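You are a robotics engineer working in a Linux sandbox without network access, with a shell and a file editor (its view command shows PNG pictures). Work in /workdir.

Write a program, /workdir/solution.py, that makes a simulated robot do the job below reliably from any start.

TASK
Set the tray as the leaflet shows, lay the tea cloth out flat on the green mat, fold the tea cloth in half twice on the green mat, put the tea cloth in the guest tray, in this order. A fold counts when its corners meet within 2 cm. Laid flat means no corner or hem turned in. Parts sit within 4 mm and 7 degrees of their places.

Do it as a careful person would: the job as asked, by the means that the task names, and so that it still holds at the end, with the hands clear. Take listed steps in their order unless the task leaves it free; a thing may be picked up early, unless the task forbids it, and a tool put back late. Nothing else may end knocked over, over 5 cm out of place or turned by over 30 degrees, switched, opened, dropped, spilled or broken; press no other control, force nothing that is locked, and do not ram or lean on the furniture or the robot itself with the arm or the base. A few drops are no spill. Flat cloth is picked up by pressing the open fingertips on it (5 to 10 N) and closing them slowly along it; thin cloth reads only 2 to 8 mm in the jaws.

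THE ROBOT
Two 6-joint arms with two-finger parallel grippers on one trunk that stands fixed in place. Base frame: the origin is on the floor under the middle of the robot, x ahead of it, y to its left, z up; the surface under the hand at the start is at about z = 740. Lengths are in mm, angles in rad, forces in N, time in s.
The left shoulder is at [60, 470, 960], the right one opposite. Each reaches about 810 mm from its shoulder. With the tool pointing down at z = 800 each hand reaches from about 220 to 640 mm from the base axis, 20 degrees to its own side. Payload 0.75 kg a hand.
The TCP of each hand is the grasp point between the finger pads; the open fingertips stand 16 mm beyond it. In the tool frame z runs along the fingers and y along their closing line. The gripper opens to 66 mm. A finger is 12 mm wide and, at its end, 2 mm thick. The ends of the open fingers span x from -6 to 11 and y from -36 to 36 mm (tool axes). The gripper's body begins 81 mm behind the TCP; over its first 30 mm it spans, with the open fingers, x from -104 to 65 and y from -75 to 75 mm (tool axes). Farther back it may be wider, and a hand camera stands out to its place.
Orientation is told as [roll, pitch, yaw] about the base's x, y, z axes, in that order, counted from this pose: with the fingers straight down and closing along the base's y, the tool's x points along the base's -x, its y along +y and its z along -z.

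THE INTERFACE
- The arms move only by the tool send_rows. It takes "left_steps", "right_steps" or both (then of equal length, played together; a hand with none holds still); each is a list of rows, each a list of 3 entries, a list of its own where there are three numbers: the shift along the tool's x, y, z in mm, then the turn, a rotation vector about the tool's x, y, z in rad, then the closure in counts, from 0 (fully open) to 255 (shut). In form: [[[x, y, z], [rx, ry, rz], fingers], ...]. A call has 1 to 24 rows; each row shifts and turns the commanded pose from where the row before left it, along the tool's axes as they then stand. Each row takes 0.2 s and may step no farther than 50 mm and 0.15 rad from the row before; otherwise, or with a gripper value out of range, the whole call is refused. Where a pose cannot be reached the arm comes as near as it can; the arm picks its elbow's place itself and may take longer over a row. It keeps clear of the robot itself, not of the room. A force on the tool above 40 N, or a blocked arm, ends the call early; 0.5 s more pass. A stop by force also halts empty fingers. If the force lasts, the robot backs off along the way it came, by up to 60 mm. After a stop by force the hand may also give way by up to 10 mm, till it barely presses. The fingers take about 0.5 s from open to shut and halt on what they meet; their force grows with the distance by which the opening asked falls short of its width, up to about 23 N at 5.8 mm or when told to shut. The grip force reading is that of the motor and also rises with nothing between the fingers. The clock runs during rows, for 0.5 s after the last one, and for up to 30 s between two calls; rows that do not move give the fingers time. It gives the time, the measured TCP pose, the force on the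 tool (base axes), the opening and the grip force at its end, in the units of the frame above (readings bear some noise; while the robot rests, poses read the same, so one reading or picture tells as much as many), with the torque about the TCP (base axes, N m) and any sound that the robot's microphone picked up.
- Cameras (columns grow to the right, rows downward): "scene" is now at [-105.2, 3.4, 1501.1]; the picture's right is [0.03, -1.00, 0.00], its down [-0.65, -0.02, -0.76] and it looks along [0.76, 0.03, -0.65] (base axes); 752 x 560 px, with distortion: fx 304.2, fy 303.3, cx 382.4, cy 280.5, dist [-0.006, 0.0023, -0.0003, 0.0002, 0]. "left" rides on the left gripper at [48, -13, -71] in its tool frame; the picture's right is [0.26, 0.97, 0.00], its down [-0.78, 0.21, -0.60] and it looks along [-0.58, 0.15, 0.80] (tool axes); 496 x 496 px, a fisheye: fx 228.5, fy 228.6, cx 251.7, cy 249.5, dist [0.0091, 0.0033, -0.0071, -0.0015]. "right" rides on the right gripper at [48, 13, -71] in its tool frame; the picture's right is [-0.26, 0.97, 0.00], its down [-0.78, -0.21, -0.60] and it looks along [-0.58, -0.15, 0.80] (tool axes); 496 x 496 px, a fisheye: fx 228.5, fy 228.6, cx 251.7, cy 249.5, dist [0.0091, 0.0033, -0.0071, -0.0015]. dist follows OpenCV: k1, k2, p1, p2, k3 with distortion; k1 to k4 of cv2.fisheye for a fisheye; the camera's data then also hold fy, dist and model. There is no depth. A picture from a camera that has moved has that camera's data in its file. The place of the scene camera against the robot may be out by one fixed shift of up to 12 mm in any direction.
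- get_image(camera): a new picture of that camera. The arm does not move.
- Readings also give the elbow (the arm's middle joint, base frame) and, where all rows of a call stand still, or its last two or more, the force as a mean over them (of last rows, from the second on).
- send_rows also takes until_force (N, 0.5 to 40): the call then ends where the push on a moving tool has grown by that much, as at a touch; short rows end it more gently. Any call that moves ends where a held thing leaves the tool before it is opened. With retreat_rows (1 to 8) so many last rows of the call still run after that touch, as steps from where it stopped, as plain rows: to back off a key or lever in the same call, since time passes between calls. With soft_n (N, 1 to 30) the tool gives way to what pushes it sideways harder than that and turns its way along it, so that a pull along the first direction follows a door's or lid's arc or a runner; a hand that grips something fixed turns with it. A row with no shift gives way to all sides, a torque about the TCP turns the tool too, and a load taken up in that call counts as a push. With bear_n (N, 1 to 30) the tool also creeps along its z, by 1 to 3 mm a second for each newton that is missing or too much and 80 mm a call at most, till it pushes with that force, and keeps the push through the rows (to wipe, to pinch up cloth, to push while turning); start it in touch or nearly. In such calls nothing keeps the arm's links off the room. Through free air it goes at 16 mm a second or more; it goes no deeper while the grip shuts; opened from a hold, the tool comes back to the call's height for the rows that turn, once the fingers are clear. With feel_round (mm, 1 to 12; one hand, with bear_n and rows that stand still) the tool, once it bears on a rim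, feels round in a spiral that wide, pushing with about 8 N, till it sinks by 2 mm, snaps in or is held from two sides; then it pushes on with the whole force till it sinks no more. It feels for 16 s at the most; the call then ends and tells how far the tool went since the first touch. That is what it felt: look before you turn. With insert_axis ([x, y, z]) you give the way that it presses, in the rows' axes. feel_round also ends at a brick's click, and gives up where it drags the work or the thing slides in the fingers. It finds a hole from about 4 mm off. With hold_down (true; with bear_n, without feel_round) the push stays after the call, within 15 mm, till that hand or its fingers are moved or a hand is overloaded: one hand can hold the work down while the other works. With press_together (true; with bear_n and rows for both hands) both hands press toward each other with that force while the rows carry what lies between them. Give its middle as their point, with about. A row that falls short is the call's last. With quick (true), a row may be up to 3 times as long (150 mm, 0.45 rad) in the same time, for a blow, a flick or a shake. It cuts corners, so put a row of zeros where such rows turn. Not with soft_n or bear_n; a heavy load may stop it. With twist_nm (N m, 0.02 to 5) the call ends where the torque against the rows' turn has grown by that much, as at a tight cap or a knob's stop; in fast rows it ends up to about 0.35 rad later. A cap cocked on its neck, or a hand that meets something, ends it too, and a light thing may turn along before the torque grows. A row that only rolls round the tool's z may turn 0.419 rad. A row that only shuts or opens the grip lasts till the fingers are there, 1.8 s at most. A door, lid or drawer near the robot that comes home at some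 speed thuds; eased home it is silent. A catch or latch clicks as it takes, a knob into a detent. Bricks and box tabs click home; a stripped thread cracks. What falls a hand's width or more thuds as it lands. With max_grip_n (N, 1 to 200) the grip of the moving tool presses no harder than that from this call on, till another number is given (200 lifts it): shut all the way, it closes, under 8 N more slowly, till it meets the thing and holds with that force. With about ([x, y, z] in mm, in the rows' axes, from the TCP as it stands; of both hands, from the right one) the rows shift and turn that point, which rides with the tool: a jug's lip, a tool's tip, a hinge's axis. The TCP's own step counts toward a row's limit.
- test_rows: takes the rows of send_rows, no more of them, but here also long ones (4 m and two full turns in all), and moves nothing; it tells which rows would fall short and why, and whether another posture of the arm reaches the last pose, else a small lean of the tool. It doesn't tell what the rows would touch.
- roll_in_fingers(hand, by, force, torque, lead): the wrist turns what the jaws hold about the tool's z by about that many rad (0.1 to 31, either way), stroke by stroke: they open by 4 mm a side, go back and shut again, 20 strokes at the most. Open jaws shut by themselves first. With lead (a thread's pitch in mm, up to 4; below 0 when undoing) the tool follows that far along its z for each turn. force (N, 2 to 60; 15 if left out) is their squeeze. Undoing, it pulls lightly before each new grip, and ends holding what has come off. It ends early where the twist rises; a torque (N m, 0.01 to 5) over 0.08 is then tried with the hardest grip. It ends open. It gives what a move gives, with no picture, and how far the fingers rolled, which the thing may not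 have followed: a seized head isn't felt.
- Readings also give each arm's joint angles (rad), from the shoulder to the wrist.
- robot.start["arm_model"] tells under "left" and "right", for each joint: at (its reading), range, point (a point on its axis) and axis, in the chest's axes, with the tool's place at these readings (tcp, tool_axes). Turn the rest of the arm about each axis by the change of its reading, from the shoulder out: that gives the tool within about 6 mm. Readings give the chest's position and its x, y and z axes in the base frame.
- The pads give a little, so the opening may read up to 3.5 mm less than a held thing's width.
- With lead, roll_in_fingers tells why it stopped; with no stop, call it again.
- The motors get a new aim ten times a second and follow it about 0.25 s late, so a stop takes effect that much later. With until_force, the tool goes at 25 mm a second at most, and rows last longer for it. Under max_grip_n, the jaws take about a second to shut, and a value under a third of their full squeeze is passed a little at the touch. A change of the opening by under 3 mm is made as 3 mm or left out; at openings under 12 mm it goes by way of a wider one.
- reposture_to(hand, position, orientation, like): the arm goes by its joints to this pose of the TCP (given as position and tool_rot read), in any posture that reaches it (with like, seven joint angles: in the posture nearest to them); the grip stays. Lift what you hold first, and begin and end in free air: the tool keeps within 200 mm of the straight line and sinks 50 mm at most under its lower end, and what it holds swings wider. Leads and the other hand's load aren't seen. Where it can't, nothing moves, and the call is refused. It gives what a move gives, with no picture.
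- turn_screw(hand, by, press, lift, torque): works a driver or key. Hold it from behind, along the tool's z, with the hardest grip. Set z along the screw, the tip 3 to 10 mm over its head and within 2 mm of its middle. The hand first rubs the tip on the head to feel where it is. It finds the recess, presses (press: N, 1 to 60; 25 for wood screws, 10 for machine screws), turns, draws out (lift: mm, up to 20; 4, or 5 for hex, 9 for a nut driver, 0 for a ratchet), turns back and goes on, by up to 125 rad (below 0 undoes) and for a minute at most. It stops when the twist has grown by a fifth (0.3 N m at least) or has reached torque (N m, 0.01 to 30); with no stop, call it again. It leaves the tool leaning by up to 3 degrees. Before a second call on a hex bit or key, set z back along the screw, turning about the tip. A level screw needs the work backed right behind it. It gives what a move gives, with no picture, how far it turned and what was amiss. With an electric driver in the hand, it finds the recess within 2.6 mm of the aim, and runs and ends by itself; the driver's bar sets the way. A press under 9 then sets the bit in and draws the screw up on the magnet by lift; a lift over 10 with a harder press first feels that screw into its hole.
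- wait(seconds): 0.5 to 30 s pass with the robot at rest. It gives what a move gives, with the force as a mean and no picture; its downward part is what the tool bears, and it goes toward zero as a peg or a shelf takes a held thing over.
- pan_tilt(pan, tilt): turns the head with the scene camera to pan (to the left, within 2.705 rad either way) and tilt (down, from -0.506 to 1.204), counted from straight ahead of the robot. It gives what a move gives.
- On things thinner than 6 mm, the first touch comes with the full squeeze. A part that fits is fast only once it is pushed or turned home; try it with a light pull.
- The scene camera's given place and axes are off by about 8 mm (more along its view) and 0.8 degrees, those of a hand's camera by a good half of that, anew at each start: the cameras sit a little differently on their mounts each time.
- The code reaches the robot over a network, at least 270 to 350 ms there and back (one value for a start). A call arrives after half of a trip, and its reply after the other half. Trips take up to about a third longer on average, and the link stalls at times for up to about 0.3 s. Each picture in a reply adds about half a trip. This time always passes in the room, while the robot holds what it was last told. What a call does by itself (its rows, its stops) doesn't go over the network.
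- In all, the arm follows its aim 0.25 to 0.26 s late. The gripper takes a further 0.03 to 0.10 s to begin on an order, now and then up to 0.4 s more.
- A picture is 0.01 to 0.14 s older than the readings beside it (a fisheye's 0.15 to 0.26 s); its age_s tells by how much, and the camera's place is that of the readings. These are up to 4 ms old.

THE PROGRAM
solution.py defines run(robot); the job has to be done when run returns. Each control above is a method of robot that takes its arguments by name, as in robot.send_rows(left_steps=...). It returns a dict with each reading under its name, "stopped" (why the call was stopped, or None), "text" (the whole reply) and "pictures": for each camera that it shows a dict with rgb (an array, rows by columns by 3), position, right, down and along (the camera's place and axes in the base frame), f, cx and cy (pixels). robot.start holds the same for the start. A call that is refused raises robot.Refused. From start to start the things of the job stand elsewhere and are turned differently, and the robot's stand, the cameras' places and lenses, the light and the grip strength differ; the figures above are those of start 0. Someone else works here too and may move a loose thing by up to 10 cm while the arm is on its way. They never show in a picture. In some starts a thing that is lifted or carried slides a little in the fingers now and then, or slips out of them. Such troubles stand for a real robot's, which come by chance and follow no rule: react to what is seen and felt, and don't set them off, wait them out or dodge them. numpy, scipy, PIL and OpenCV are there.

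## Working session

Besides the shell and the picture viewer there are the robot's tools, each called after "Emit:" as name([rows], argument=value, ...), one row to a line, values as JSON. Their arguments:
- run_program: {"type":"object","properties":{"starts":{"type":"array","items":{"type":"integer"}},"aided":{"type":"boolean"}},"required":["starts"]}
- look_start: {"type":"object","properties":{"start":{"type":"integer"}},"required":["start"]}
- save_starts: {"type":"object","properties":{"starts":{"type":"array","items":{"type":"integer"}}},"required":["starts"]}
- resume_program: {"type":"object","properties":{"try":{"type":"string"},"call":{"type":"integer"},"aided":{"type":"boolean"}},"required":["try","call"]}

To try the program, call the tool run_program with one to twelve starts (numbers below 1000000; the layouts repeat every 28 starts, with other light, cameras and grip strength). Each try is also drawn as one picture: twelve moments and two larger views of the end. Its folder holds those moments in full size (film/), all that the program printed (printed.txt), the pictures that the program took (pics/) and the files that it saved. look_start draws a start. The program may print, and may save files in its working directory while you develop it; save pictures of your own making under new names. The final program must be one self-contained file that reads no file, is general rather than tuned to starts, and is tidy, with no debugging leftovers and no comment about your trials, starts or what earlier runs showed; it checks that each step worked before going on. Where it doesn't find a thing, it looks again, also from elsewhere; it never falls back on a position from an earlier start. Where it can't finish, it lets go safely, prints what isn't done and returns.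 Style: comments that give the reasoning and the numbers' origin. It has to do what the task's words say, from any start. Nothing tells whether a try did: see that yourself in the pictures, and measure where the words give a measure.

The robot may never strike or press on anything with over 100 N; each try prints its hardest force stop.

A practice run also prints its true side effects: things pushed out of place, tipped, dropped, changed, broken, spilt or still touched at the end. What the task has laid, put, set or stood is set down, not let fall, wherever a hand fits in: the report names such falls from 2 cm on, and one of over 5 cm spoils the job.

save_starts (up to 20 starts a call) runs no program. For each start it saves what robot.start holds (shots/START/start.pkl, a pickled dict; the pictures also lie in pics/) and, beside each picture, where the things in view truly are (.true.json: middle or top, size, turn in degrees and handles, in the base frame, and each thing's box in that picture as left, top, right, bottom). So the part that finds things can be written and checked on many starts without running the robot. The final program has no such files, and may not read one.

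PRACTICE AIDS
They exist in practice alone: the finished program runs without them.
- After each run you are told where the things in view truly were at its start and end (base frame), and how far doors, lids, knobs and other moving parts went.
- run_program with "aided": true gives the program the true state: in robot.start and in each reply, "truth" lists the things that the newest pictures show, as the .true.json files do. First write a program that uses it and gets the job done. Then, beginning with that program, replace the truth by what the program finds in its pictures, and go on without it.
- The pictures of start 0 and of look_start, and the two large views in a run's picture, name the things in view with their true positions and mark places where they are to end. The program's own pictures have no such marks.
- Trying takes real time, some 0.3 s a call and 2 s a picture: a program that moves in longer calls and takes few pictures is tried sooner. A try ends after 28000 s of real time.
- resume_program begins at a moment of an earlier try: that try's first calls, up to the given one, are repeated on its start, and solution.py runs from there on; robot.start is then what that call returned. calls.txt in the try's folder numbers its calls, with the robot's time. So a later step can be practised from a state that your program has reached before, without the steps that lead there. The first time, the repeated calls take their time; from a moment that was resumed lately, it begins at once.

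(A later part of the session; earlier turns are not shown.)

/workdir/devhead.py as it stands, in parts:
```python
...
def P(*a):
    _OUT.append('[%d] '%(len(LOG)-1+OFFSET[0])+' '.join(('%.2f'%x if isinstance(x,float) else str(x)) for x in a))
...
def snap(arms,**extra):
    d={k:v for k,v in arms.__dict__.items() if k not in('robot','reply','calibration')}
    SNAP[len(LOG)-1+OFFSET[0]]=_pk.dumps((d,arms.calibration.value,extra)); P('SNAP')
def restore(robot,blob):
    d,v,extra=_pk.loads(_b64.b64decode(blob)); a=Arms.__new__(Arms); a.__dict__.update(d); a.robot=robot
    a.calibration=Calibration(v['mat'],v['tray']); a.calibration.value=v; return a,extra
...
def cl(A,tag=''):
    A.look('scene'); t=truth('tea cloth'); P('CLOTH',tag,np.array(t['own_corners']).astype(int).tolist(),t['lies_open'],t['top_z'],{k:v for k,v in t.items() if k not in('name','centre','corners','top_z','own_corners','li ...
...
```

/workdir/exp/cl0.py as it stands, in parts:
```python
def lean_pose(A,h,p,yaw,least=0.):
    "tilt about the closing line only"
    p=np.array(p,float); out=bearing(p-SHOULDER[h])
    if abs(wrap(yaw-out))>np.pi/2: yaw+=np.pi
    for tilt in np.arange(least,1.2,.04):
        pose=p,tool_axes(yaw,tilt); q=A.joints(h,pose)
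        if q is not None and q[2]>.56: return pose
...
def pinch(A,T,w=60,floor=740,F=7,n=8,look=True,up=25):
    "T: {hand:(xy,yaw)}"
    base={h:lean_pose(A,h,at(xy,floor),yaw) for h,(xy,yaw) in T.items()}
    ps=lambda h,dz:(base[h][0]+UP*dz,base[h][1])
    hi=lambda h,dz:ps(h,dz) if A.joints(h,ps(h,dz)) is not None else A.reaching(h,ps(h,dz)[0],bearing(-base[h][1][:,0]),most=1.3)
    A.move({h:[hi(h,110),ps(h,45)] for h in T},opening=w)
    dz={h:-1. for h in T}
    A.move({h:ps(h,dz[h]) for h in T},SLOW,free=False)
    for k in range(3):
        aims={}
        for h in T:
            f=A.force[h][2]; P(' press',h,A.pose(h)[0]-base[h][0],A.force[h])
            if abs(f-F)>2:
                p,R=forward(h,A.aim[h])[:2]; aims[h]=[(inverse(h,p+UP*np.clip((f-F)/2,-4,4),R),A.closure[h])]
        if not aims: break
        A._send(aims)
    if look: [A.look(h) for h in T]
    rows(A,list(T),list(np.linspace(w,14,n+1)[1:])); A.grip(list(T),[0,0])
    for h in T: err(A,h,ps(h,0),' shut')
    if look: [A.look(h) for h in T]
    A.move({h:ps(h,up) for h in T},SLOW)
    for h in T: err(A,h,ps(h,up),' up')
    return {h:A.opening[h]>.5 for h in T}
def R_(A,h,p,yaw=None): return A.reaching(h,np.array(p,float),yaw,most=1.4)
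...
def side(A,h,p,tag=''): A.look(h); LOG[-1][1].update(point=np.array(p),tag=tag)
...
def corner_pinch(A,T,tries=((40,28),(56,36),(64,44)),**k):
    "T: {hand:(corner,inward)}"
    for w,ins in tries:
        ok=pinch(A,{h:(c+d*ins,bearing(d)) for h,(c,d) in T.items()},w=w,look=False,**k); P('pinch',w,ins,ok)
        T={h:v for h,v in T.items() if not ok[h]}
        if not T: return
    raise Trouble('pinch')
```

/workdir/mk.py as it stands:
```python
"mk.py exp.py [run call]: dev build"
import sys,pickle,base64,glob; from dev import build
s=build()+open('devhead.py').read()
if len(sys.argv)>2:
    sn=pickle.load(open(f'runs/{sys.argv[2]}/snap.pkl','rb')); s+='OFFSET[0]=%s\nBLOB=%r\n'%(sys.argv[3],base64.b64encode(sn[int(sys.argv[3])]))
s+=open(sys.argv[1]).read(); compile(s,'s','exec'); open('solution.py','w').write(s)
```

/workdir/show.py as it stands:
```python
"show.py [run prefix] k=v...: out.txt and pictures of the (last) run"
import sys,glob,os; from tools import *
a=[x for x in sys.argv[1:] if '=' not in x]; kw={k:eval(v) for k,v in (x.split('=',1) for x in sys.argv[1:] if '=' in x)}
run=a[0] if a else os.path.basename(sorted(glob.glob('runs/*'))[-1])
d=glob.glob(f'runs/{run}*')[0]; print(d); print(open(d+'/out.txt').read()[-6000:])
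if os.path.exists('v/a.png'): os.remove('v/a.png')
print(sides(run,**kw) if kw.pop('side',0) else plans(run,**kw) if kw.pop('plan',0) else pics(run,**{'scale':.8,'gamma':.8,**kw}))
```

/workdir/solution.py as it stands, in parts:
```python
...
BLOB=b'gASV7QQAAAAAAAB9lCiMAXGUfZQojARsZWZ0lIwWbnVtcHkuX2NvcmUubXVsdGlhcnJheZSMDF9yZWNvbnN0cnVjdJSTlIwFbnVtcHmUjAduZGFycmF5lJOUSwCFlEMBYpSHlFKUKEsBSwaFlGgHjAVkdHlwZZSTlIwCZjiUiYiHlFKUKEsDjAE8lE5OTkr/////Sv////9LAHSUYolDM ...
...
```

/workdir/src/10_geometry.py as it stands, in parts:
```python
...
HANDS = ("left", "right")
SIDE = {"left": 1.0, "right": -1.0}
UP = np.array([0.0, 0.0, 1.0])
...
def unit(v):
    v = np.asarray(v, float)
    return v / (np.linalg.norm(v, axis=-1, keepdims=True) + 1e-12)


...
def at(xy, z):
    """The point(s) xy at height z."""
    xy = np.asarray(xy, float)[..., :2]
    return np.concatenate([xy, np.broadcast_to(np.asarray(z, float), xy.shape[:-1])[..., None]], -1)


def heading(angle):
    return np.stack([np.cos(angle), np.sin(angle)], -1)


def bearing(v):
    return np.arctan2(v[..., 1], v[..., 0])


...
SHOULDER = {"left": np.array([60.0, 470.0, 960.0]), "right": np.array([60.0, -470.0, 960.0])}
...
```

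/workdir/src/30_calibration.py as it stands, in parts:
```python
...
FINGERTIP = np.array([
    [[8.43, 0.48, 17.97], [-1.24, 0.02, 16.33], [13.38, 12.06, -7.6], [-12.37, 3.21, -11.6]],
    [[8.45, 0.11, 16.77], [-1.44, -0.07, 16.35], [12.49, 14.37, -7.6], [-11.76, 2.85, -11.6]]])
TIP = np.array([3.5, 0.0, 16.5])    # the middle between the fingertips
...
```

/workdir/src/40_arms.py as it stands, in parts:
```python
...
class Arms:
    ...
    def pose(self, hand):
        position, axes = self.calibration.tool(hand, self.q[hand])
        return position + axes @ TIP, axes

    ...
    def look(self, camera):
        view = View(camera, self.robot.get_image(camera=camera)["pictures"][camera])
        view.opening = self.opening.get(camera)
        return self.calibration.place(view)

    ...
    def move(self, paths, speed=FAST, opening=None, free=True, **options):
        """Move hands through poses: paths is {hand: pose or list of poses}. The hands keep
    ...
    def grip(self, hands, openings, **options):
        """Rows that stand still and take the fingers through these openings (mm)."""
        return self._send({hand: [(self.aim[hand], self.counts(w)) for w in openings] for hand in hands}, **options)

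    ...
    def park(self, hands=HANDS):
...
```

```bash
cd /workdir && python3 show.py cols=3 scale=1 | cut -c1-200
```

```text
runs/024_start14
[99] CLOTH  [[256, -12, 741], [410, -258, 741], [407, -5, 742], [354, 115, 743]] 0.49 780.00 {}
[101]  press left [1.4 1.2 1.3] [-0.5 -0.1  4.7]
[101]  press right [ 1.4 -1.8  1.1] [-1.6 -1.3  9.1]
[102]  press left [1.4 1.2 1.1] [-0.7  1.1  8.9]
[102]  press right [ 1.5 -1.8  1. ] [-2.  -1.3  9.1]
[103]  press left [1.4 1.2 1.1] [-0.1  1.5 10.4]
[103]  press right [ 1.6 -1.8  1. ] [-3.1 -0.9  6.6]
[106]  shut left err [1.3 0.2 1.1] [-0.1 -0.5 -0.5] F [-0.9  1.6  6.7] w 2.40 25.60 184.40
[106]  shut right err [ 2.7 -2.   1.2] [-0.1 -0.5 -0. ] F [0.1 0.6 6. ] w 2.30 25.90 184.40
[107]  up left err [ 0.8  2.4 -5.3] [ 0.5 -0.3 -0.3] F [-0.4 -0.7 -1.7] w 2.40 26.10 186.40
[107]  up right err [-0.1 -1.9 -2.4] [-0.4 -0.2  0.1] F [ 0.3 -0.1 -3. ] w 2.20 26.00 186.40
[107] pinch 40 28 {'left': True, 'right': True}
[108] CLOTH  [[254, -16, 769], [404, -251, 779], [407, -5, 741], [354, 114, 743]] 0.47 782.00 {}
[108] SNAP
[108] span 248.23
[111] CLOTH  [[569, 65, 1058], [576, -214, 1074], [579, -170, 808], [601, 112, 853]] 0.13 1094.00 {}
[111] SNAP
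[114] CLOTH  [[296, 70, 755], [313, -210, 760], [593, -218, 741], [588, 84, 742]] 0.91 762.00 {}
[114] {'left': array([ 2.9, -3. , -0.9]), 'right': array([ 2.4,  2.7, -1.7])} {'left': 2.2, 'right': 2.2}
[114] SNAP
[115]  down left 741.85 [-0.4 -0.4  1.1]
[115]  down right 741.39 [-0.9 -1.   8.8]
[116]  opened left 741.14 [0.6 0.1 6. ] 49.30
[116]  opened right 741.26 [-1.4 -1.3 11.7] 49.20
[121] CLOTH  [[298, 67, 742], [314, -215, 748], [592, -218, 741], [589, 83, 742]] 0.95 755.00 {}
[121] SNAP
[127] real 216.32

[1, 10, 13, 16, 20, 21, 23, 25, 28]
```

View /workdir/v/a.png

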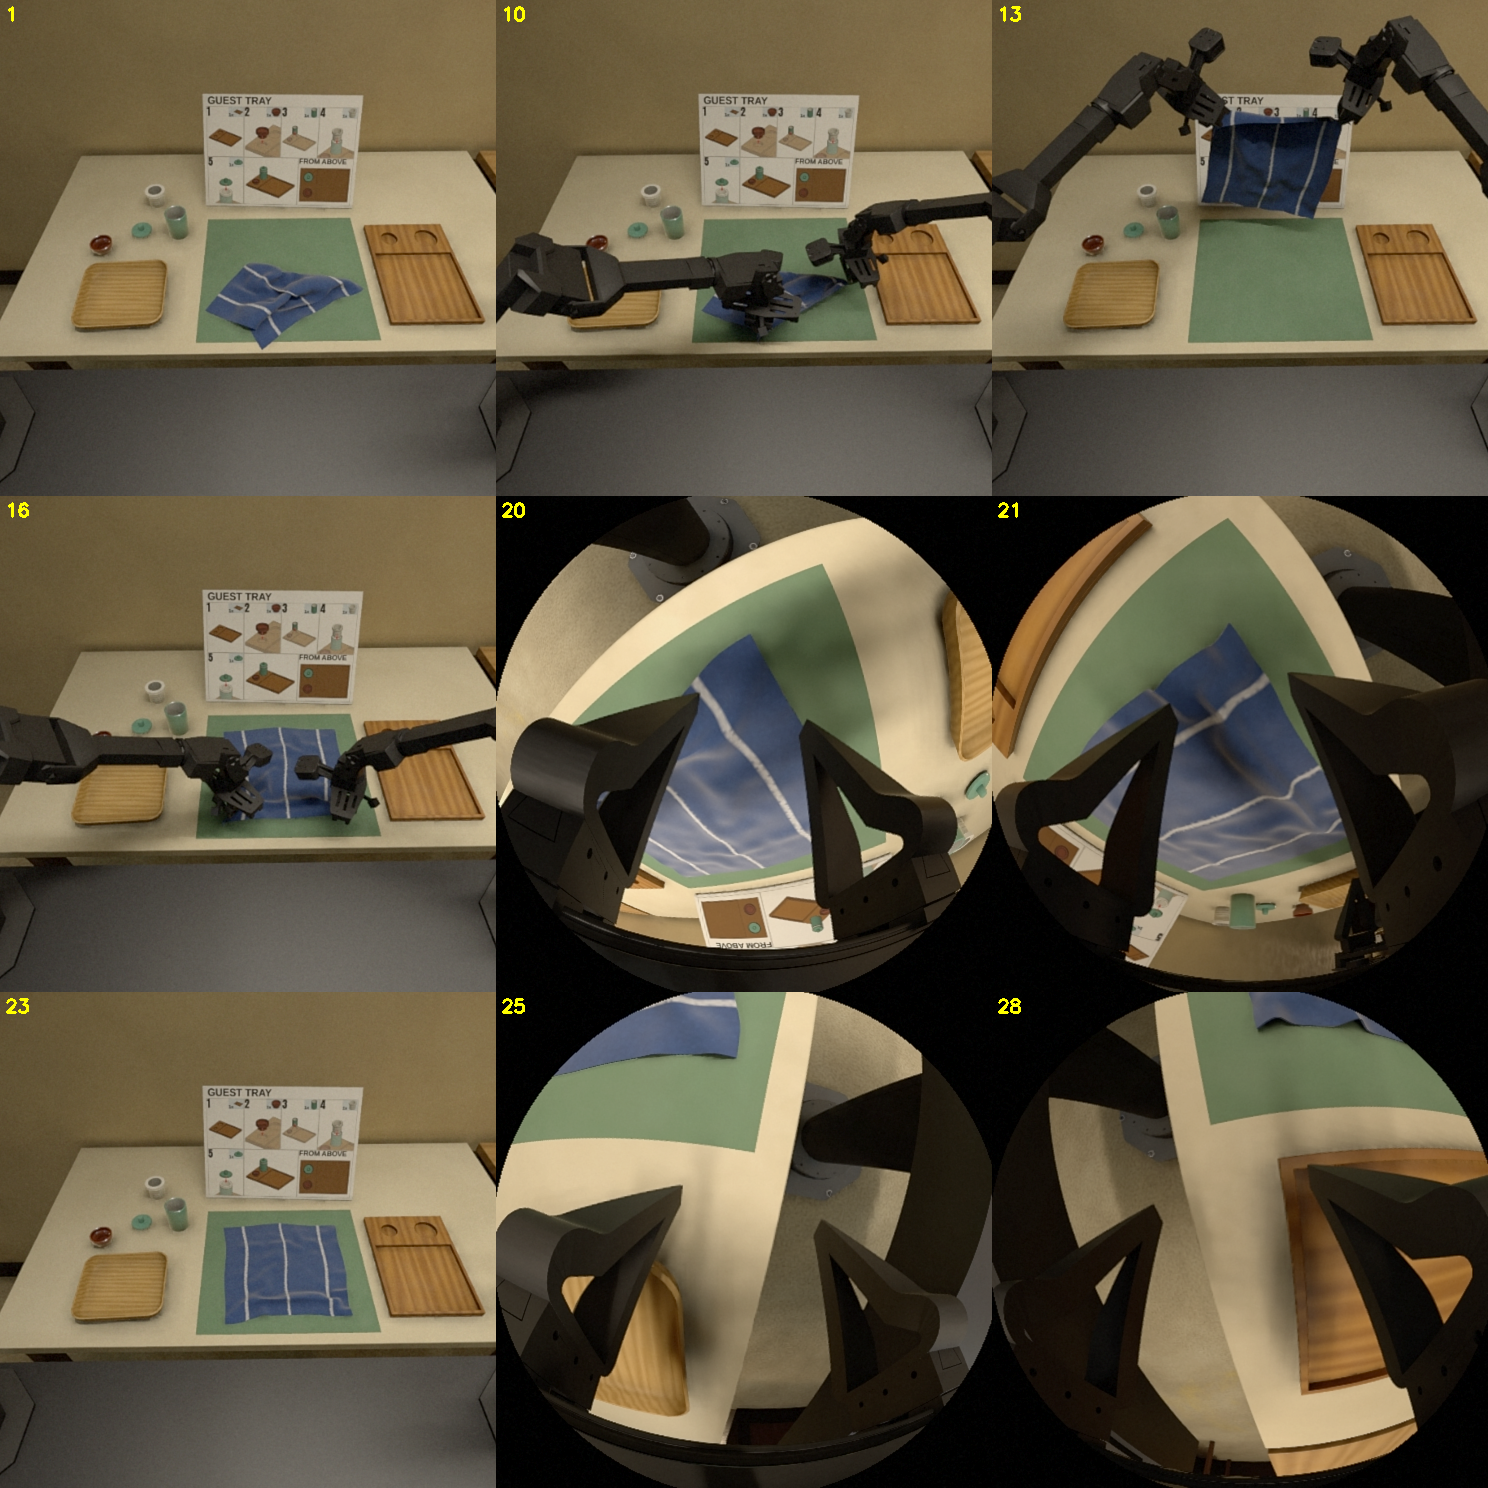

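```bash
cd /workdir && cat >> exp/cl0.py <<'E'
def gap(A,tag,pairs=((0,3),(1,2))):
    C=cl(A,tag); P('   GAP',[(C[i]-C[j]).round().tolist() for i,j in pairs]); return C
def peek(A,h,c,tag='',yaw=None):
    out=bearing(c[:2]-SHOULDER[h][:2]) if yaw is None else yaw
    A.move({h:R_(A,h,at(c[:2]+heading(out)*10,815),out)},opening=66); side(A,h,at(c,748),tag)
E
cat > exp/e18.py <<'E'
@harness
def run(robot):
    A,_=restore(robot,BLOB); m=A.calibration.value['mat']
    C=cl(A)[:,:2]; a,b,c,d=C
    da=unit(unit(b-a)+unit(d-a)); db=unit(unit(a-b)+unit(c-b))
    corner_pinch(A,{'left':(a,da),'right':(b,db)},tries=((32,20),(44,28)),up=20); snap(A)
    p0={h:A.pose(h) for h in HANDS}
    to={'left':d+unit(unit(c-d)+unit(a-d))*20,'right':c+unit(unit(d-c)+unit(b-c))*20}
    paths={}
    for h in HANDS:
        yaw=bearing(-p0[h][1][:,0])
        paths[h]=[lean_pose(A,h,at(p0[h][0][:2]+s*(to[h]-p0[h][0][:2]),z),yaw) for s,z in ((.12,800),(.35,845),(.5,855),(.65,845),(.88,795),(1,756))]
    A.move(paths,14); gap(A,'held'); [A.look(h) for h in HANDS]; snap(A)
    A.grip(HANDS,[32]); gap(A,'opened'); [A.look(h) for h in HANDS]
    A.move({h:(A.pose(h)[0]-A.pose(h)[1][:,2]*60,A.pose(h)[1]) for h in HANDS},12); [A.look(h) for h in HANDS]; A.park(); gap(A,'free'); snap(A)
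E
cat exp/cl0.py exp/e18.py > exp/cur.py; python3 mk.py exp/cur.py 024_start14 121
```

```text
(no output)
```

Emit:
resume_program(try="024_start14", call=121, aided=true)

```text
start 14: the program ran to its end; ended at 265 s after 23 calls; force stops 0; side effects: none; picture: runs/025_start14/film.png
truly, at the start (base frame, mm): drip bowl middle [545.0, 394.0, 755.0], turned 175.0 degrees; tea mug middle [604.0, 204.0, 777.0], turned -75.0 degrees; tea infuser middle [726.0, 281.0, 764.0], turned 142.0 degrees; mug lid middle [609.0, 306.0, 754.0], turned -152.0 degrees; tea cloth middle [392.0, 307.0, 760.0], its own corners [[312.0, 383.0, 750.0], [327.0, 214.0, 749.0], [462.0, 222.0, 745.0], [467.0, 399.0, 745.0]], 32% lying open; green mat top [465.0, -70.0, 740.0], turned -90.0 degrees; tray top [413.0, -400.0, 746.0], turned -90.0 degrees; bamboo basket middle [394.0, 307.0, 755.0], turned -87.0 degrees
truly, at the end (base frame, mm): drip bowl middle [545.0, 394.0, 755.0], turned 175.0 degrees; tea mug middle [604.0, 204.0, 777.0], turned -75.0 degrees; tea infuser middle [726.0, 281.0, 764.0], turned 142.0 degrees; mug lid middle [609.0, 306.0, 754.0], turned -152.0 degrees; tea cloth middle [538.0, -69.0, 744.0], its own corners [[552.0, 82.0, 749.0], [551.0, -212.0, 747.0], [594.0, -217.0, 741.0], [589.0, 83.0, 742.0]], 45% lying open; green mat top [465.0, -70.0, 740.0], turned -90.0 degrees; tray top [413.0, -400.0, 746.0], turned -90.0 degrees; guest tray middle [460.0, -400.0, 748.0], turned 180.0 degrees; bamboo basket middle [393.0, 307.0, 755.0], turned -87.0 degrees
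```

```bash
cd /workdir && python3 show.py cols=3 scale=1 first=9 | cut -c1-200 | grep -v press
```

```text
runs/025_start14
[122] CLOTH  [[298, 67, 742], [314, -215, 748], [592, -218, 741], [589, 83, 742]] 0.95 755.00 {}
[129]  shut left err [0.9 0.3 0.9] [-0.2 -0.2 -0.1] F [0.2 0.3 7.2] w 1.90 26.00 240.40
[129]  shut right err [-0.6 -0.3  1.7] [-0.  -0.1 -0.2] F [-0.5 -0.2  7.2] w 1.70 25.40 240.40
[130]  up left err [ 0.4  0.8 -3.3] [ 0.1 -0.2  0.2] F [ 0.6 -0.9 -2.1] w 1.90 25.90 242.40
[130]  up right err [-0.  -0.8 -1.8] [-0.2  0.3 -0.1] F [-0.2 -0.3 -1.7] w 1.70 25.70 242.40
[130] pinch 32 20 {'left': True, 'right': True}
[130] SNAP
[133] CLOTH held [[553, 81, 754], [569, -209, 774], [594, -217, 741], [589, 83, 742]] 0.45 774.00 {}
[133]    GAP [[-36.0, -2.0, 12.0], [-25.0, 8.0, 33.0]]
[135] SNAP
[137] CLOTH opened [[554, 84, 748], [551, -212, 747], [594, -217, 741], [589, 83, 742]] 0.45 760.00 {}
[137]    GAP [[-35.0, 1.0, 6.0], [-43.0, 5.0, 6.0]]
[144] CLOTH free [[552, 82, 749], [551, -212, 747], [594, -217, 741], [589, 83, 742]] 0.45 761.00 {}
[144]    GAP [[-37.0, -1.0, 7.0], [-43.0, 5.0, 6.0]]
[144] SNAP
[144] real 110.67

[12, 13, 14, 16, 17, 18, 20, 21, 23]
```

View /workdir/v/a.png

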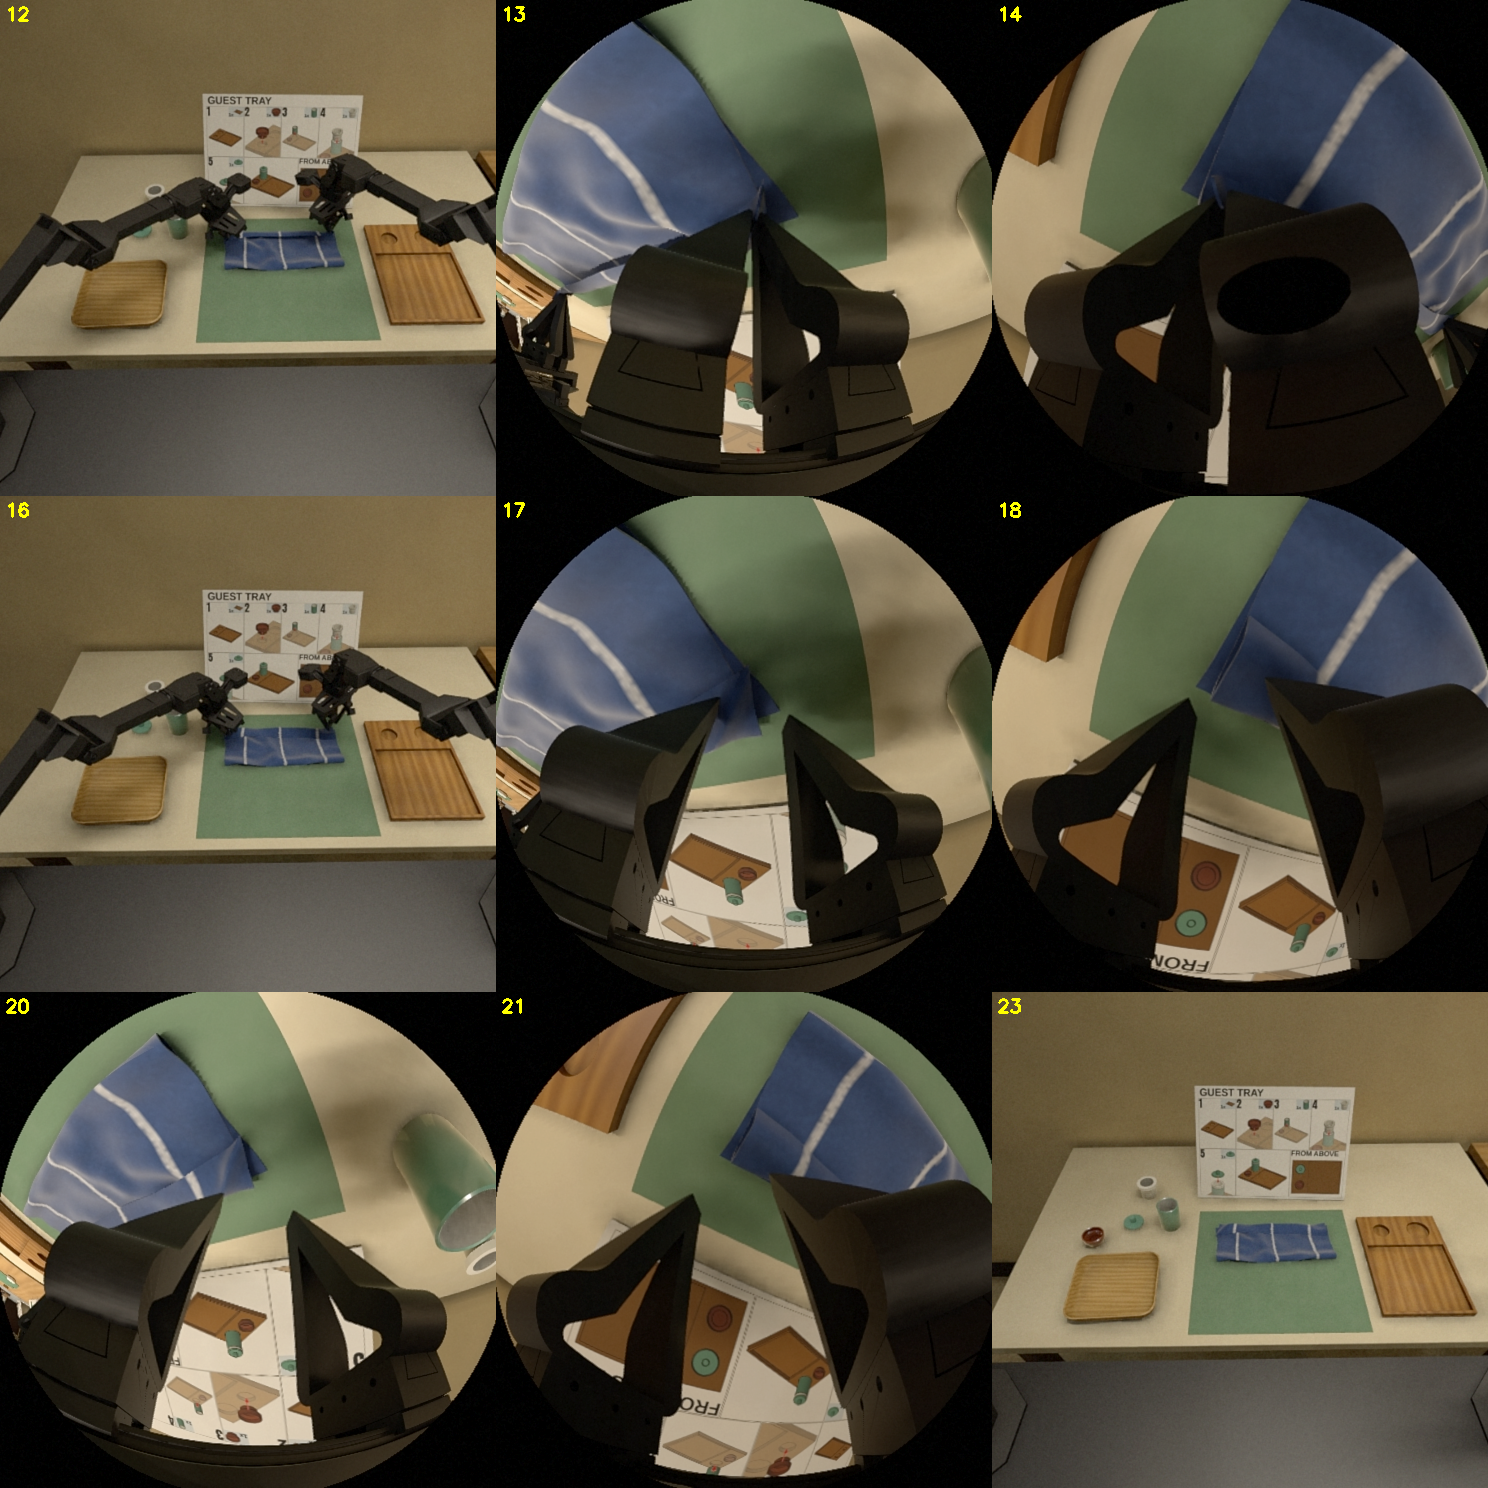

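```bash
cd /workdir && cat > exp/e19.py <<'E'
@harness
def run(robot):
    A,_=restore(robot,BLOB); m=A.calibration.value['mat']
    C=cl(A)[:,:2]; a,b,c,d=C
    l=(a+d)/2; r=(b+c)/2-[4,0]; u=unit(r-l)
    P(pinch(A,{'left':(l+u*16,bearing(u)),'right':(r-u*16,bearing(-u))},w=56,up=20,look=False)); gap(A,'pinched'); [A.look(h) for h in HANDS]; snap(A)
    p0={h:A.pose(h) for h in HANDS}
    def path(*ps): return {h:[lean_pose(A,h,[x,p0[h][0][1]+SIDE[h]*2,z],bearing(u*SIDE[h])) for x,z in ps] for h in HANDS}
    A.move(path((450,840),(470,915)),14); gap(A,'hanging'); [A.look(h) for h in HANDS]; snap(A)
    A.move(path((450,890),(400,840),(340,780),(310,756)),14); gap(A,'laid'); snap(A)
    A.grip(HANDS,[32]); gap(A,'opened')
    A.move({h:(A.pose(h)[0]-A.pose(h)[1][:,2]*60,A.pose(h)[1]) for h in HANDS},12); [A.look(h) for h in HANDS]; A.park(); gap(A,'free'); snap(A)
E
cat exp/cl0.py exp/e19.py > exp/cur.py; python3 mk.py exp/cur.py 024_start14 121
```

```text
(no output)
```

Emit:
resume_program(try="024_start14", call=121, aided=true)

```text
start 14: the program ran to its end; ended at 264 s after 22 calls; force stops 0; side effects: none; picture: runs/026_start14/film.png
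truly, at the start (base frame, mm): drip bowl middle [545.0, 394.0, 755.0], turned 175.0 degrees; tea mug middle [604.0, 204.0, 777.0], turned -75.0 degrees; tea infuser middle [726.0, 281.0, 764.0], turned 142.0 degrees; mug lid middle [609.0, 306.0, 754.0], turned -152.0 degrees; tea cloth middle [392.0, 307.0, 760.0], its own corners [[312.0, 383.0, 750.0], [327.0, 214.0, 749.0], [462.0, 222.0, 745.0], [467.0, 399.0, 745.0]], 32% lying open; green mat top [465.0, -70.0, 740.0], turned -90.0 degrees; tray top [413.0, -400.0, 746.0], turned -90.0 degrees; bamboo basket middle [394.0, 307.0, 755.0], turned -87.0 degrees
truly, at the end (base frame, mm): drip bowl middle [545.0, 394.0, 755.0], turned 175.0 degrees; tea mug middle [604.0, 204.0, 777.0], turned -75.0 degrees; tea infuser middle [726.0, 281.0, 764.0], turned 142.0 degrees; mug lid middle [609.0, 306.0, 754.0], turned -152.0 degrees; tea cloth middle [365.0, -73.0, 743.0], its own corners [[433.0, 82.0, 743.0], [434.0, -215.0, 741.0], [428.0, -228.0, 741.0], [438.0, 72.0, 748.0]], 52% lying open; green mat top [465.0, -70.0, 740.0], turned -90.0 degrees; tray top [413.0, -400.0, 746.0], turned -90.0 degrees; guest tray middle [460.0, -400.0, 748.0], turned 180.0 degrees; bamboo basket middle [393.0, 307.0, 755.0], turned -87.0 degrees
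```

```bash
cd /workdir && python3 show.py cols=4 scale=.8 first=5 | cut -c1-200 | grep -v press
```

```text
runs/026_start14
[122] CLOTH  [[298, 67, 742], [314, -215, 748], [592, -218, 741], [589, 83, 742]] 0.95 755.00 {}
[126]  shut left err [2.3 0.3 1.4] [-0.  -0.4 -0.1] F [-1.3  1.1  6.7] w 1.80 25.60 237.60
[126]  shut right err [1.3 2.1 1.2] [ 0.5 -0.4 -0.7] F [-0.9 -0.1  9.2] w 2.50 25.60 237.60
[127]  up left err [-0.3  3.5 -6.4] [ 0.8  0.2 -0.1] F [ 2.2 -2.6 -1.9] w 1.80 25.60 239.50
[127]  up right err [-1.1 -0.2 -1.4] [ 0.2  0.2 -0.1] F [ 1.6  1.4 -1.8] w 2.50 25.70 239.50
[127] {'left': True, 'right': True}
[128] CLOTH pinched [[324, 79, 743], [326, -216, 743], [566, -225, 741], [571, 77, 742]] 0.83 774.00 {}
[128]    GAP [[-247.0, 1.0, 1.0], [-240.0, 8.0, 2.0]]
[130] SNAP
[132] CLOTH hanging [[479, 76, 778], [461, -220, 784], [461, -232, 798], [484, 66, 777]] 0.11 929.00 {}
[132]    GAP [[-5.0, 10.0, 1.0], [-0.0, 12.0, -14.0]]
[134] SNAP
[136] CLOTH laid [[432, 82, 743], [434, -215, 741], [428, -228, 741], [438, 72, 748]] 0.48 778.00 {}
[136]    GAP [[-6.0, 10.0, -5.0], [6.0, 13.0, 0.0]]
[136] SNAP
[138] CLOTH opened [[433, 82, 743], [434, -215, 741], [428, -228, 741], [438, 72, 748]] 0.51 763.00 {}
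[138]    GAP [[-5.0, 10.0, -5.0], [6.0, 13.0, 0.0]]
[143] CLOTH free [[433, 82, 743], [434, -215, 741], [428, -228, 741], [438, 72, 748]] 0.52 757.00 {}
[143]    GAP [[-5.0, 10.0, -5.0], [6.0, 13.0, 0.0]]
[143] SNAP
[143] real 115.62

[7, 8, 9, 11, 12, 13, 15, 17, 19, 20, 22]
```

View /workdir/v/a.png

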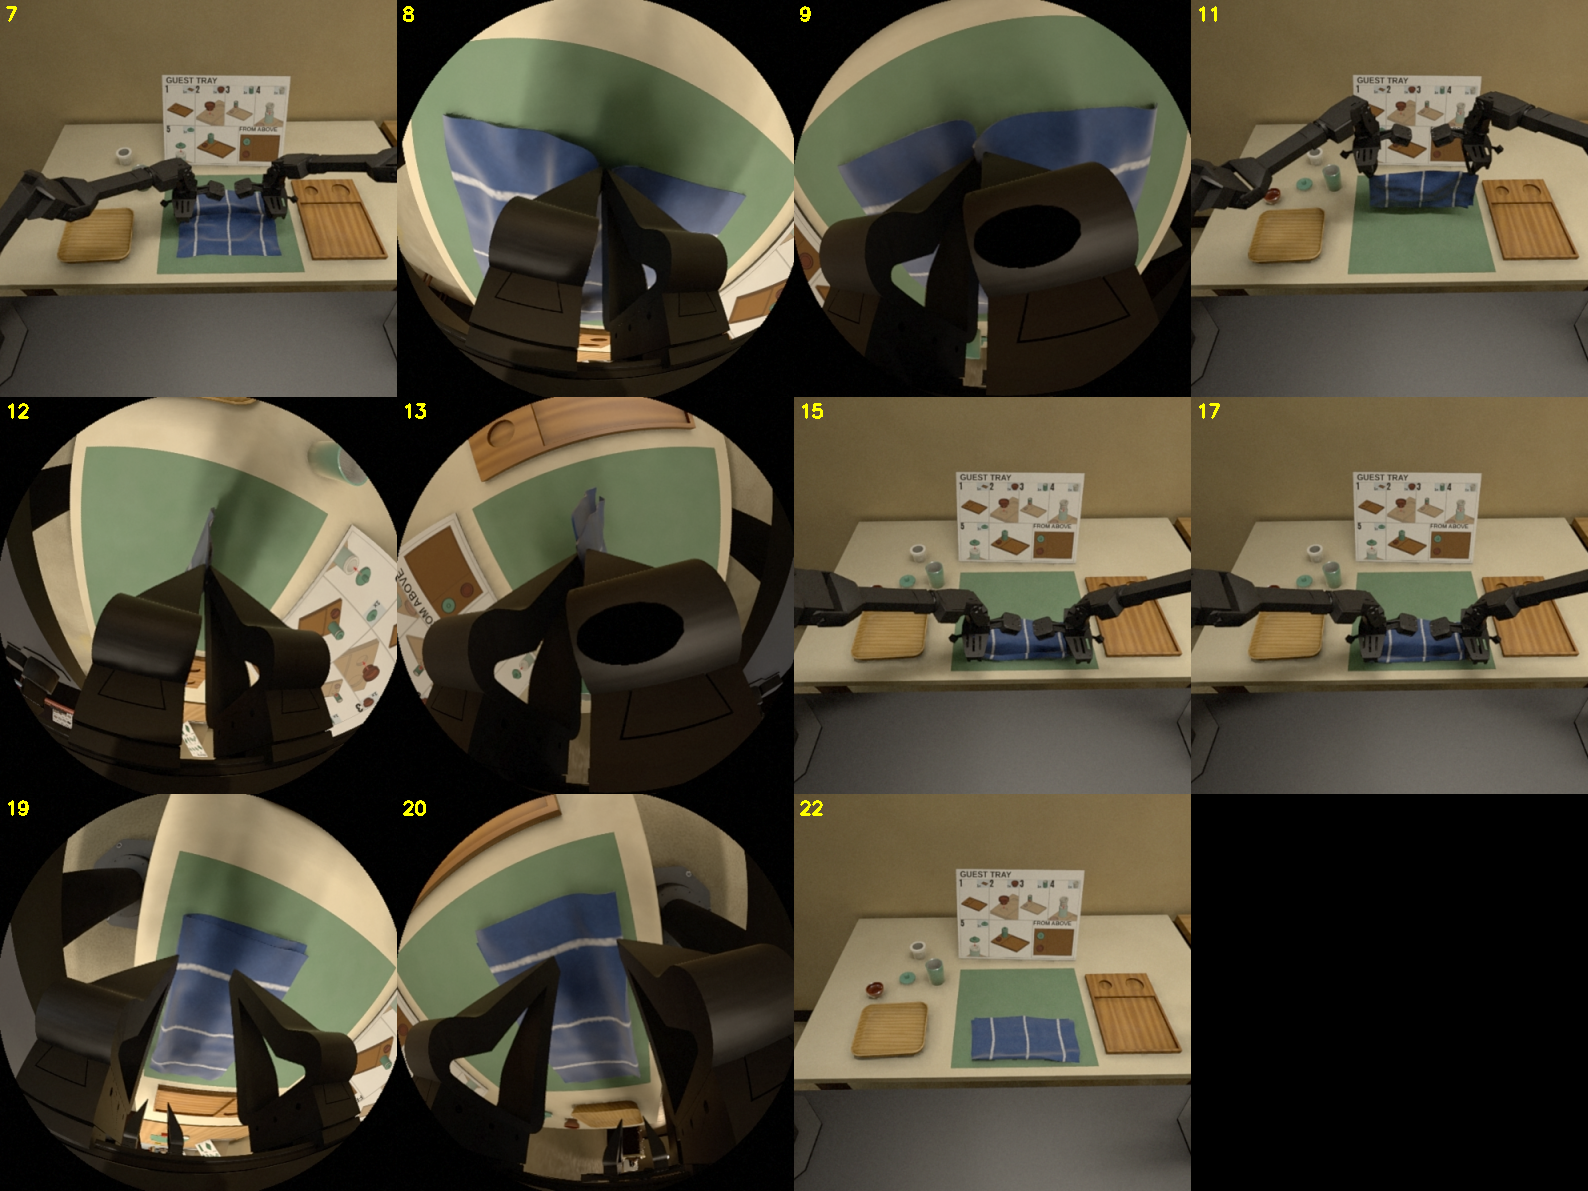

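```bash
cd /workdir && cat > exp/e20.py <<'E'
ALL=((0,3),(1,2),(0,1),(3,2))
@harness
def run(robot):
    A,_=restore(robot,BLOB); m=A.calibration.value['mat']; h='right'
    C=cl(A)[:,:2]; a,b,c,d=C; u=unit(a+d-b-c); n=np.array([u[1],-u[0]])
    g=C.mean(0)-n*72
    P(pinch(A,{h:(g,bearing(n))},w=64,up=20,look=False,floor=741)); gap(A,'pinched',ALL); A.look(h); snap(A)
    A.move({'left':R_(A,'left',[290,180,800],-1.0)})
    p0,R=A.pose(h)
    def path(*ps): return {h:[(at(g+u*y+[40,0],z),R) for y,z in ps]}
    A.move(path((0,840),(20,915)),14); gap(A,'hanging',ALL); [A.look(h) for h in HANDS]; snap(A)
    A.move(path((0,890),(-50,840),(-110,780),(-140,760)),14); gap(A,'laid',ALL); snap(A)
    A.grip([h],[32]); gap(A,'opened',ALL)
    A.move({h:(A.pose(h)[0]-A.pose(h)[1][:,2]*70,A.pose(h)[1])},12); [A.look(h) for h in HANDS]; A.park(); gap(A,'free',ALL); snap(A)
E
cat exp/cl0.py exp/e20.py > exp/cur.py; python3 mk.py exp/cur.py 026_start14 143
```

```text
(no output)
```

Emit:
resume_program(try="026_start14", call=143, aided=true)

```text
start 14: the program ran to its end; ended at 306 s after 22 calls; force stops 0; side effects: none; picture: runs/027_start14/film.png
truly, at the start (base frame, mm): drip bowl middle [545.0, 394.0, 755.0], turned 175.0 degrees; tea mug middle [604.0, 204.0, 777.0], turned -75.0 degrees; tea infuser middle [726.0, 281.0, 764.0], turned 142.0 degrees; mug lid middle [609.0, 306.0, 754.0], turned -152.0 degrees; tea cloth middle [392.0, 307.0, 760.0], its own corners [[312.0, 383.0, 750.0], [327.0, 214.0, 749.0], [462.0, 222.0, 745.0], [467.0, 399.0, 745.0]], 32% lying open; green mat top [465.0, -70.0, 740.0], turned -90.0 degrees; tray top [413.0, -400.0, 746.0], turned -90.0 degrees; bamboo basket middle [394.0, 307.0, 755.0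], turned -87.0 degrees
truly, at the end (base frame, mm): drip bowl middle [545.0, 394.0, 755.0], turned 175.0 degrees; tea mug middle [604.0, 204.0, 777.0], turned -75.0 degrees; tea infuser middle [726.0, 281.0, 764.0], turned 142.0 degrees; mug lid middle [609.0, 306.0, 754.0], turned -152.0 degrees; tea cloth middle [395.0, -132.0, 752.0], its own corners [[381.0, 11.0, 742.0], [403.0, -131.0, 741.0], [473.0, -120.0, 743.0], [442.0, -76.0, 744.0]], 26% lying open; green mat top [465.0, -70.0, 740.0], turned -90.0 degrees; tray top [413.0, -400.0, 746.0], turned -90.0 degrees; guest tray middle [460.0, -400.0, 748.0], turned 180.0 degrees; bamboo basket middle [393.0, 307.0, 755.0], turned -87.0 degrees
```

```bash
cd /workdir && python3 show.py cols=4 scale=.8 first=5 | cut -c1-200 | grep -v press
```

```text
runs/027_start14
[144] CLOTH  [[433, 82, 743], [434, -215, 741], [428, -228, 741], [438, 72, 748]] 0.52 757.00 {}
[148]  shut right err [-0.   2.4  0.8] [ 0.2 -0.4  0.1] F [-1.9 -1.4  5.8] w 8.90 24.00 276.40
[149]  up right err [-1.4 -0.1 -3.2] [-0.4  0.   0.5] F [ 1.5  1.5 -1.8] w 8.60 23.50 278.30
[149] {'right': True}
[150] CLOTH pinched [[429, 67, 743], [437, -196, 741], [432, -199, 741], [435, 55, 747]] 0.44 786.00 {}
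[150]    GAP [[-6.0, 12.0, -4.0], [5.0, 3.0, 0.0], [-9.0, 263.0, 2.0], [2.0, 254.0, 6.0]]
[151] SNAP
[154] CLOTH hanging [[400, 17, 741], [404, -122, 741], [451, -53, 777], [432, -16, 782]] 0.15 938.00 {}
[154]    GAP [[-32.0, 33.0, -41.0], [-47.0, -69.0, -36.0], [-4.0, 139.0, 0.0], [-19.0, 37.0, 5.0]]
[156] SNAP
[158] CLOTH laid [[381, 10, 741], [403, -131, 741], [472, -120, 746], [442, -77, 744]] 0.24 786.00 {}
[158]    GAP [[-61.0, 87.0, -3.0], [-69.0, -11.0, -5.0], [-22.0, 141.0, 0.0], [-30.0, 43.0, -2.0]]
[158] SNAP
[160] CLOTH opened [[381, 11, 743], [403, -131, 741], [472, -120, 743], [442, -76, 744]] 0.25 788.00 {}
[160]    GAP [[-61.0, 87.0, -1.0], [-69.0, -11.0, -2.0], [-22.0, 142.0, 2.0], [-30.0, 44.0, 1.0]]
[165] CLOTH free [[381, 11, 742], [403, -131, 741], [473, -120, 743], [442, -76, 744]] 0.26 788.00 {}
[165]    GAP [[-61.0, 87.0, -2.0], [-70.0, -11.0, -2.0], [-22.0, 142.0, 1.0], [-31.0, 44.0, 1.0]]
[165] SNAP
[165] real 122.04

[7, 8, 11, 12, 13, 15, 17, 19, 20, 22]
```

View /workdir/v/a.png

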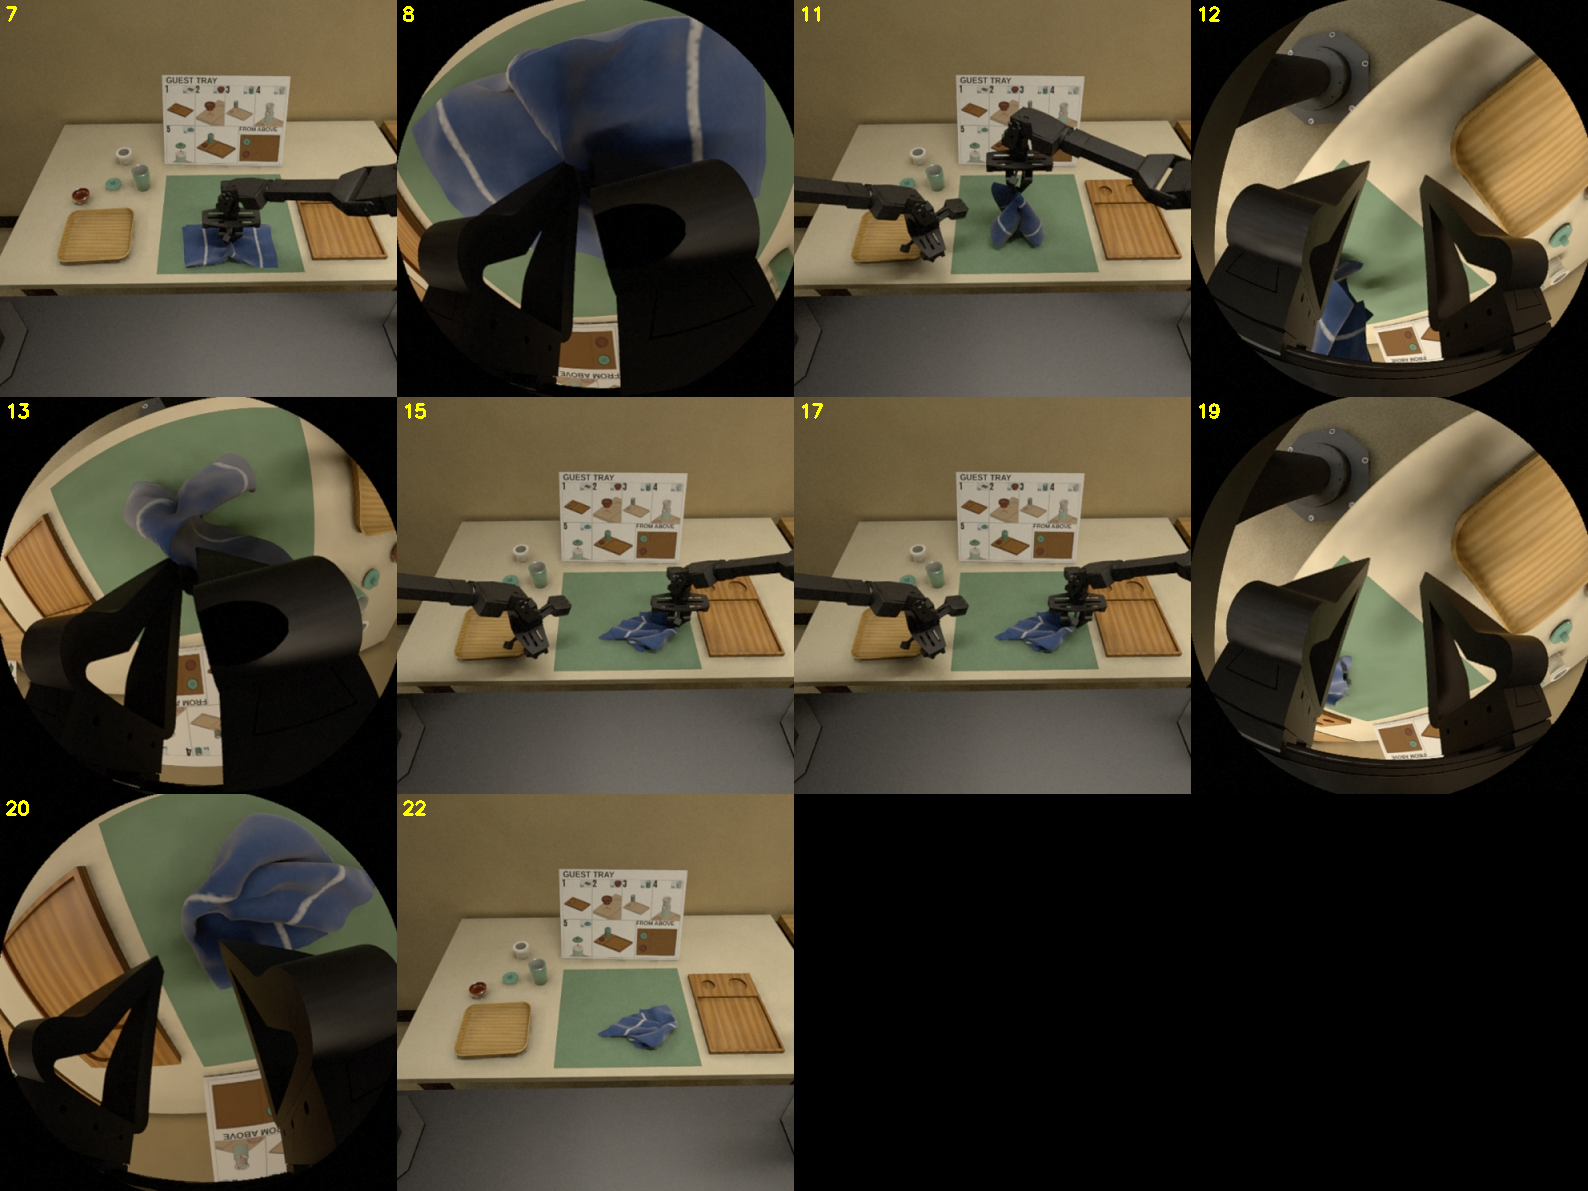

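```bash
cd /workdir && python3 - <<'E'
s=open('exp/cl0.py').read()
s=s.replace("base={h:lean_pose(A,h,at(xy,floor),yaw) for h,(xy,yaw) in T.items()}","base={h:lean_pose(A,h,at(t[0],floor),*t[1:]) for h,t in T.items()}\n    base={h:(p+UP*(TIP@R[2]-(FINGERTIP[:,:2].reshape(-1,3)@R[2]).min()-1),R) for h,(p,R) in base.items()}")
s+="ALL=((0,3),(1,2),(0,1),(3,2))\n"
open('exp/cl0.py','w').write(s)
E
cat > exp/e21.py <<'E'
@harness
def run(robot):
    A,_=restore(robot,BLOB); m=A.calibration.value['mat']
    C=cl(A)[:,:2]; a,b,c,d=C; u=unit(a+d-b-c); n=np.array([u[1],-u[0]])
    far=C.mean(0)-n*17; near=C.mean(0)-n*128
    A.move({'left':lean_pose(A,'left',at(near+[-30,60],860),0,.65)})
    P(pinch(A,{'right':(far,bearing(n)),'left':(near,bearing(n),.65)},w=60,up=20,look=False,floor=741)); gap(A,'pinched',ALL); [A.look(h) for h in HANDS]; snap(A)
    p0={h:A.pose(h) for h in HANDS}
    def path(*ps): return {h:[(at(p0[h][0][:2]+u*y+[10,0],z),p0[h][1]) for y,z in ps] for h in HANDS}
    A.move(path((0,840),(20,915)),14); gap(A,'hanging',ALL); [A.look(h) for h in HANDS]; snap(A)
    A.move(path((0,890),(-50,840),(-110,780),(-140,760)),14); gap(A,'laid',ALL); snap(A)
    A.grip(HANDS,[32]); gap(A,'opened',ALL)
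    A.move({h:(A.pose(h)[0]-A.pose(h)[1][:,2]*70,A.pose(h)[1]) for h in HANDS},12); [A.look(h) for h in HANDS]; A.park(['left']); A.park(['right']); gap(A,'free',ALL); snap(A)
E
cat exp/cl0.py exp/e21.py > exp/cur.py; python3 mk.py exp/cur.py 026_start14 143
```

```text
(no output)
```

Emit:
resume_program(try="026_start14", call=143, aided=true)

```text
start 14: the program ran to its end; ended at 298 s after 16 calls; force stops 0; side effects: gt cloth is still touched; picture: runs/028_start14/film.png
truly, at the start (base frame, mm): drip bowl middle [545.0, 394.0, 755.0], turned 175.0 degrees; tea mug middle [604.0, 204.0, 777.0], turned -75.0 degrees; tea infuser middle [726.0, 281.0, 764.0], turned 142.0 degrees; mug lid middle [609.0, 306.0, 754.0], turned -152.0 degrees; tea cloth middle [392.0, 307.0, 760.0], its own corners [[312.0, 383.0, 750.0], [327.0, 214.0, 749.0], [462.0, 222.0, 745.0], [467.0, 399.0, 745.0]], 32% lying open; green mat top [465.0, -70.0, 740.0], turned -90.0 degrees; tray top [413.0, -400.0, 746.0], turned -90.0 degrees; bamboo basket middle [394.0, 307.0, 755.0], turned -87.0 degrees
truly, at the end (base frame, mm): drip bowl middle [545.0, 394.0, 755.0], turned 175.0 degrees; tea mug middle [604.0, 204.0, 777.0], turned -75.0 degrees; tea infuser middle [726.0, 281.0, 764.0], turned 142.0 degrees; mug lid middle [609.0, 306.0, 754.0], turned -152.0 degrees; tea cloth middle [374.0, -48.0, 859.0], its own corners [[442.0, -30.0, 785.0], [439.0, -44.0, 785.0], [437.0, -48.0, 784.0], [445.0, -29.0, 802.0]], 8% lying open; green mat top [465.0, -70.0, 740.0], turned -90.0 degrees; tray top [413.0, -400.0, 746.0], turned -90.0 degrees; guest tray leaflet middle [794.0, -75.0, 873.0], turned -93.0 degrees; guest tray middle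 [460.0, -400.0, 748.0], turned 180.0 degrees; bamboo basket middle [393.0, 307.0, 755.0], turned -87.0 degrees
y", line 569, in move
    for q in self._track(hand, path, shares):
             ~~~~~~~~~~~^^^^^^^^^^^^^^^^^^^^
  File "solution.py", line 539, in _track
    raise Trouble("the %s hand can't reach %s" % (hand, poses[-1][0].round()))
<run_path>.Trouble: the left hand can't reach [ 312. -206.  760.]
```

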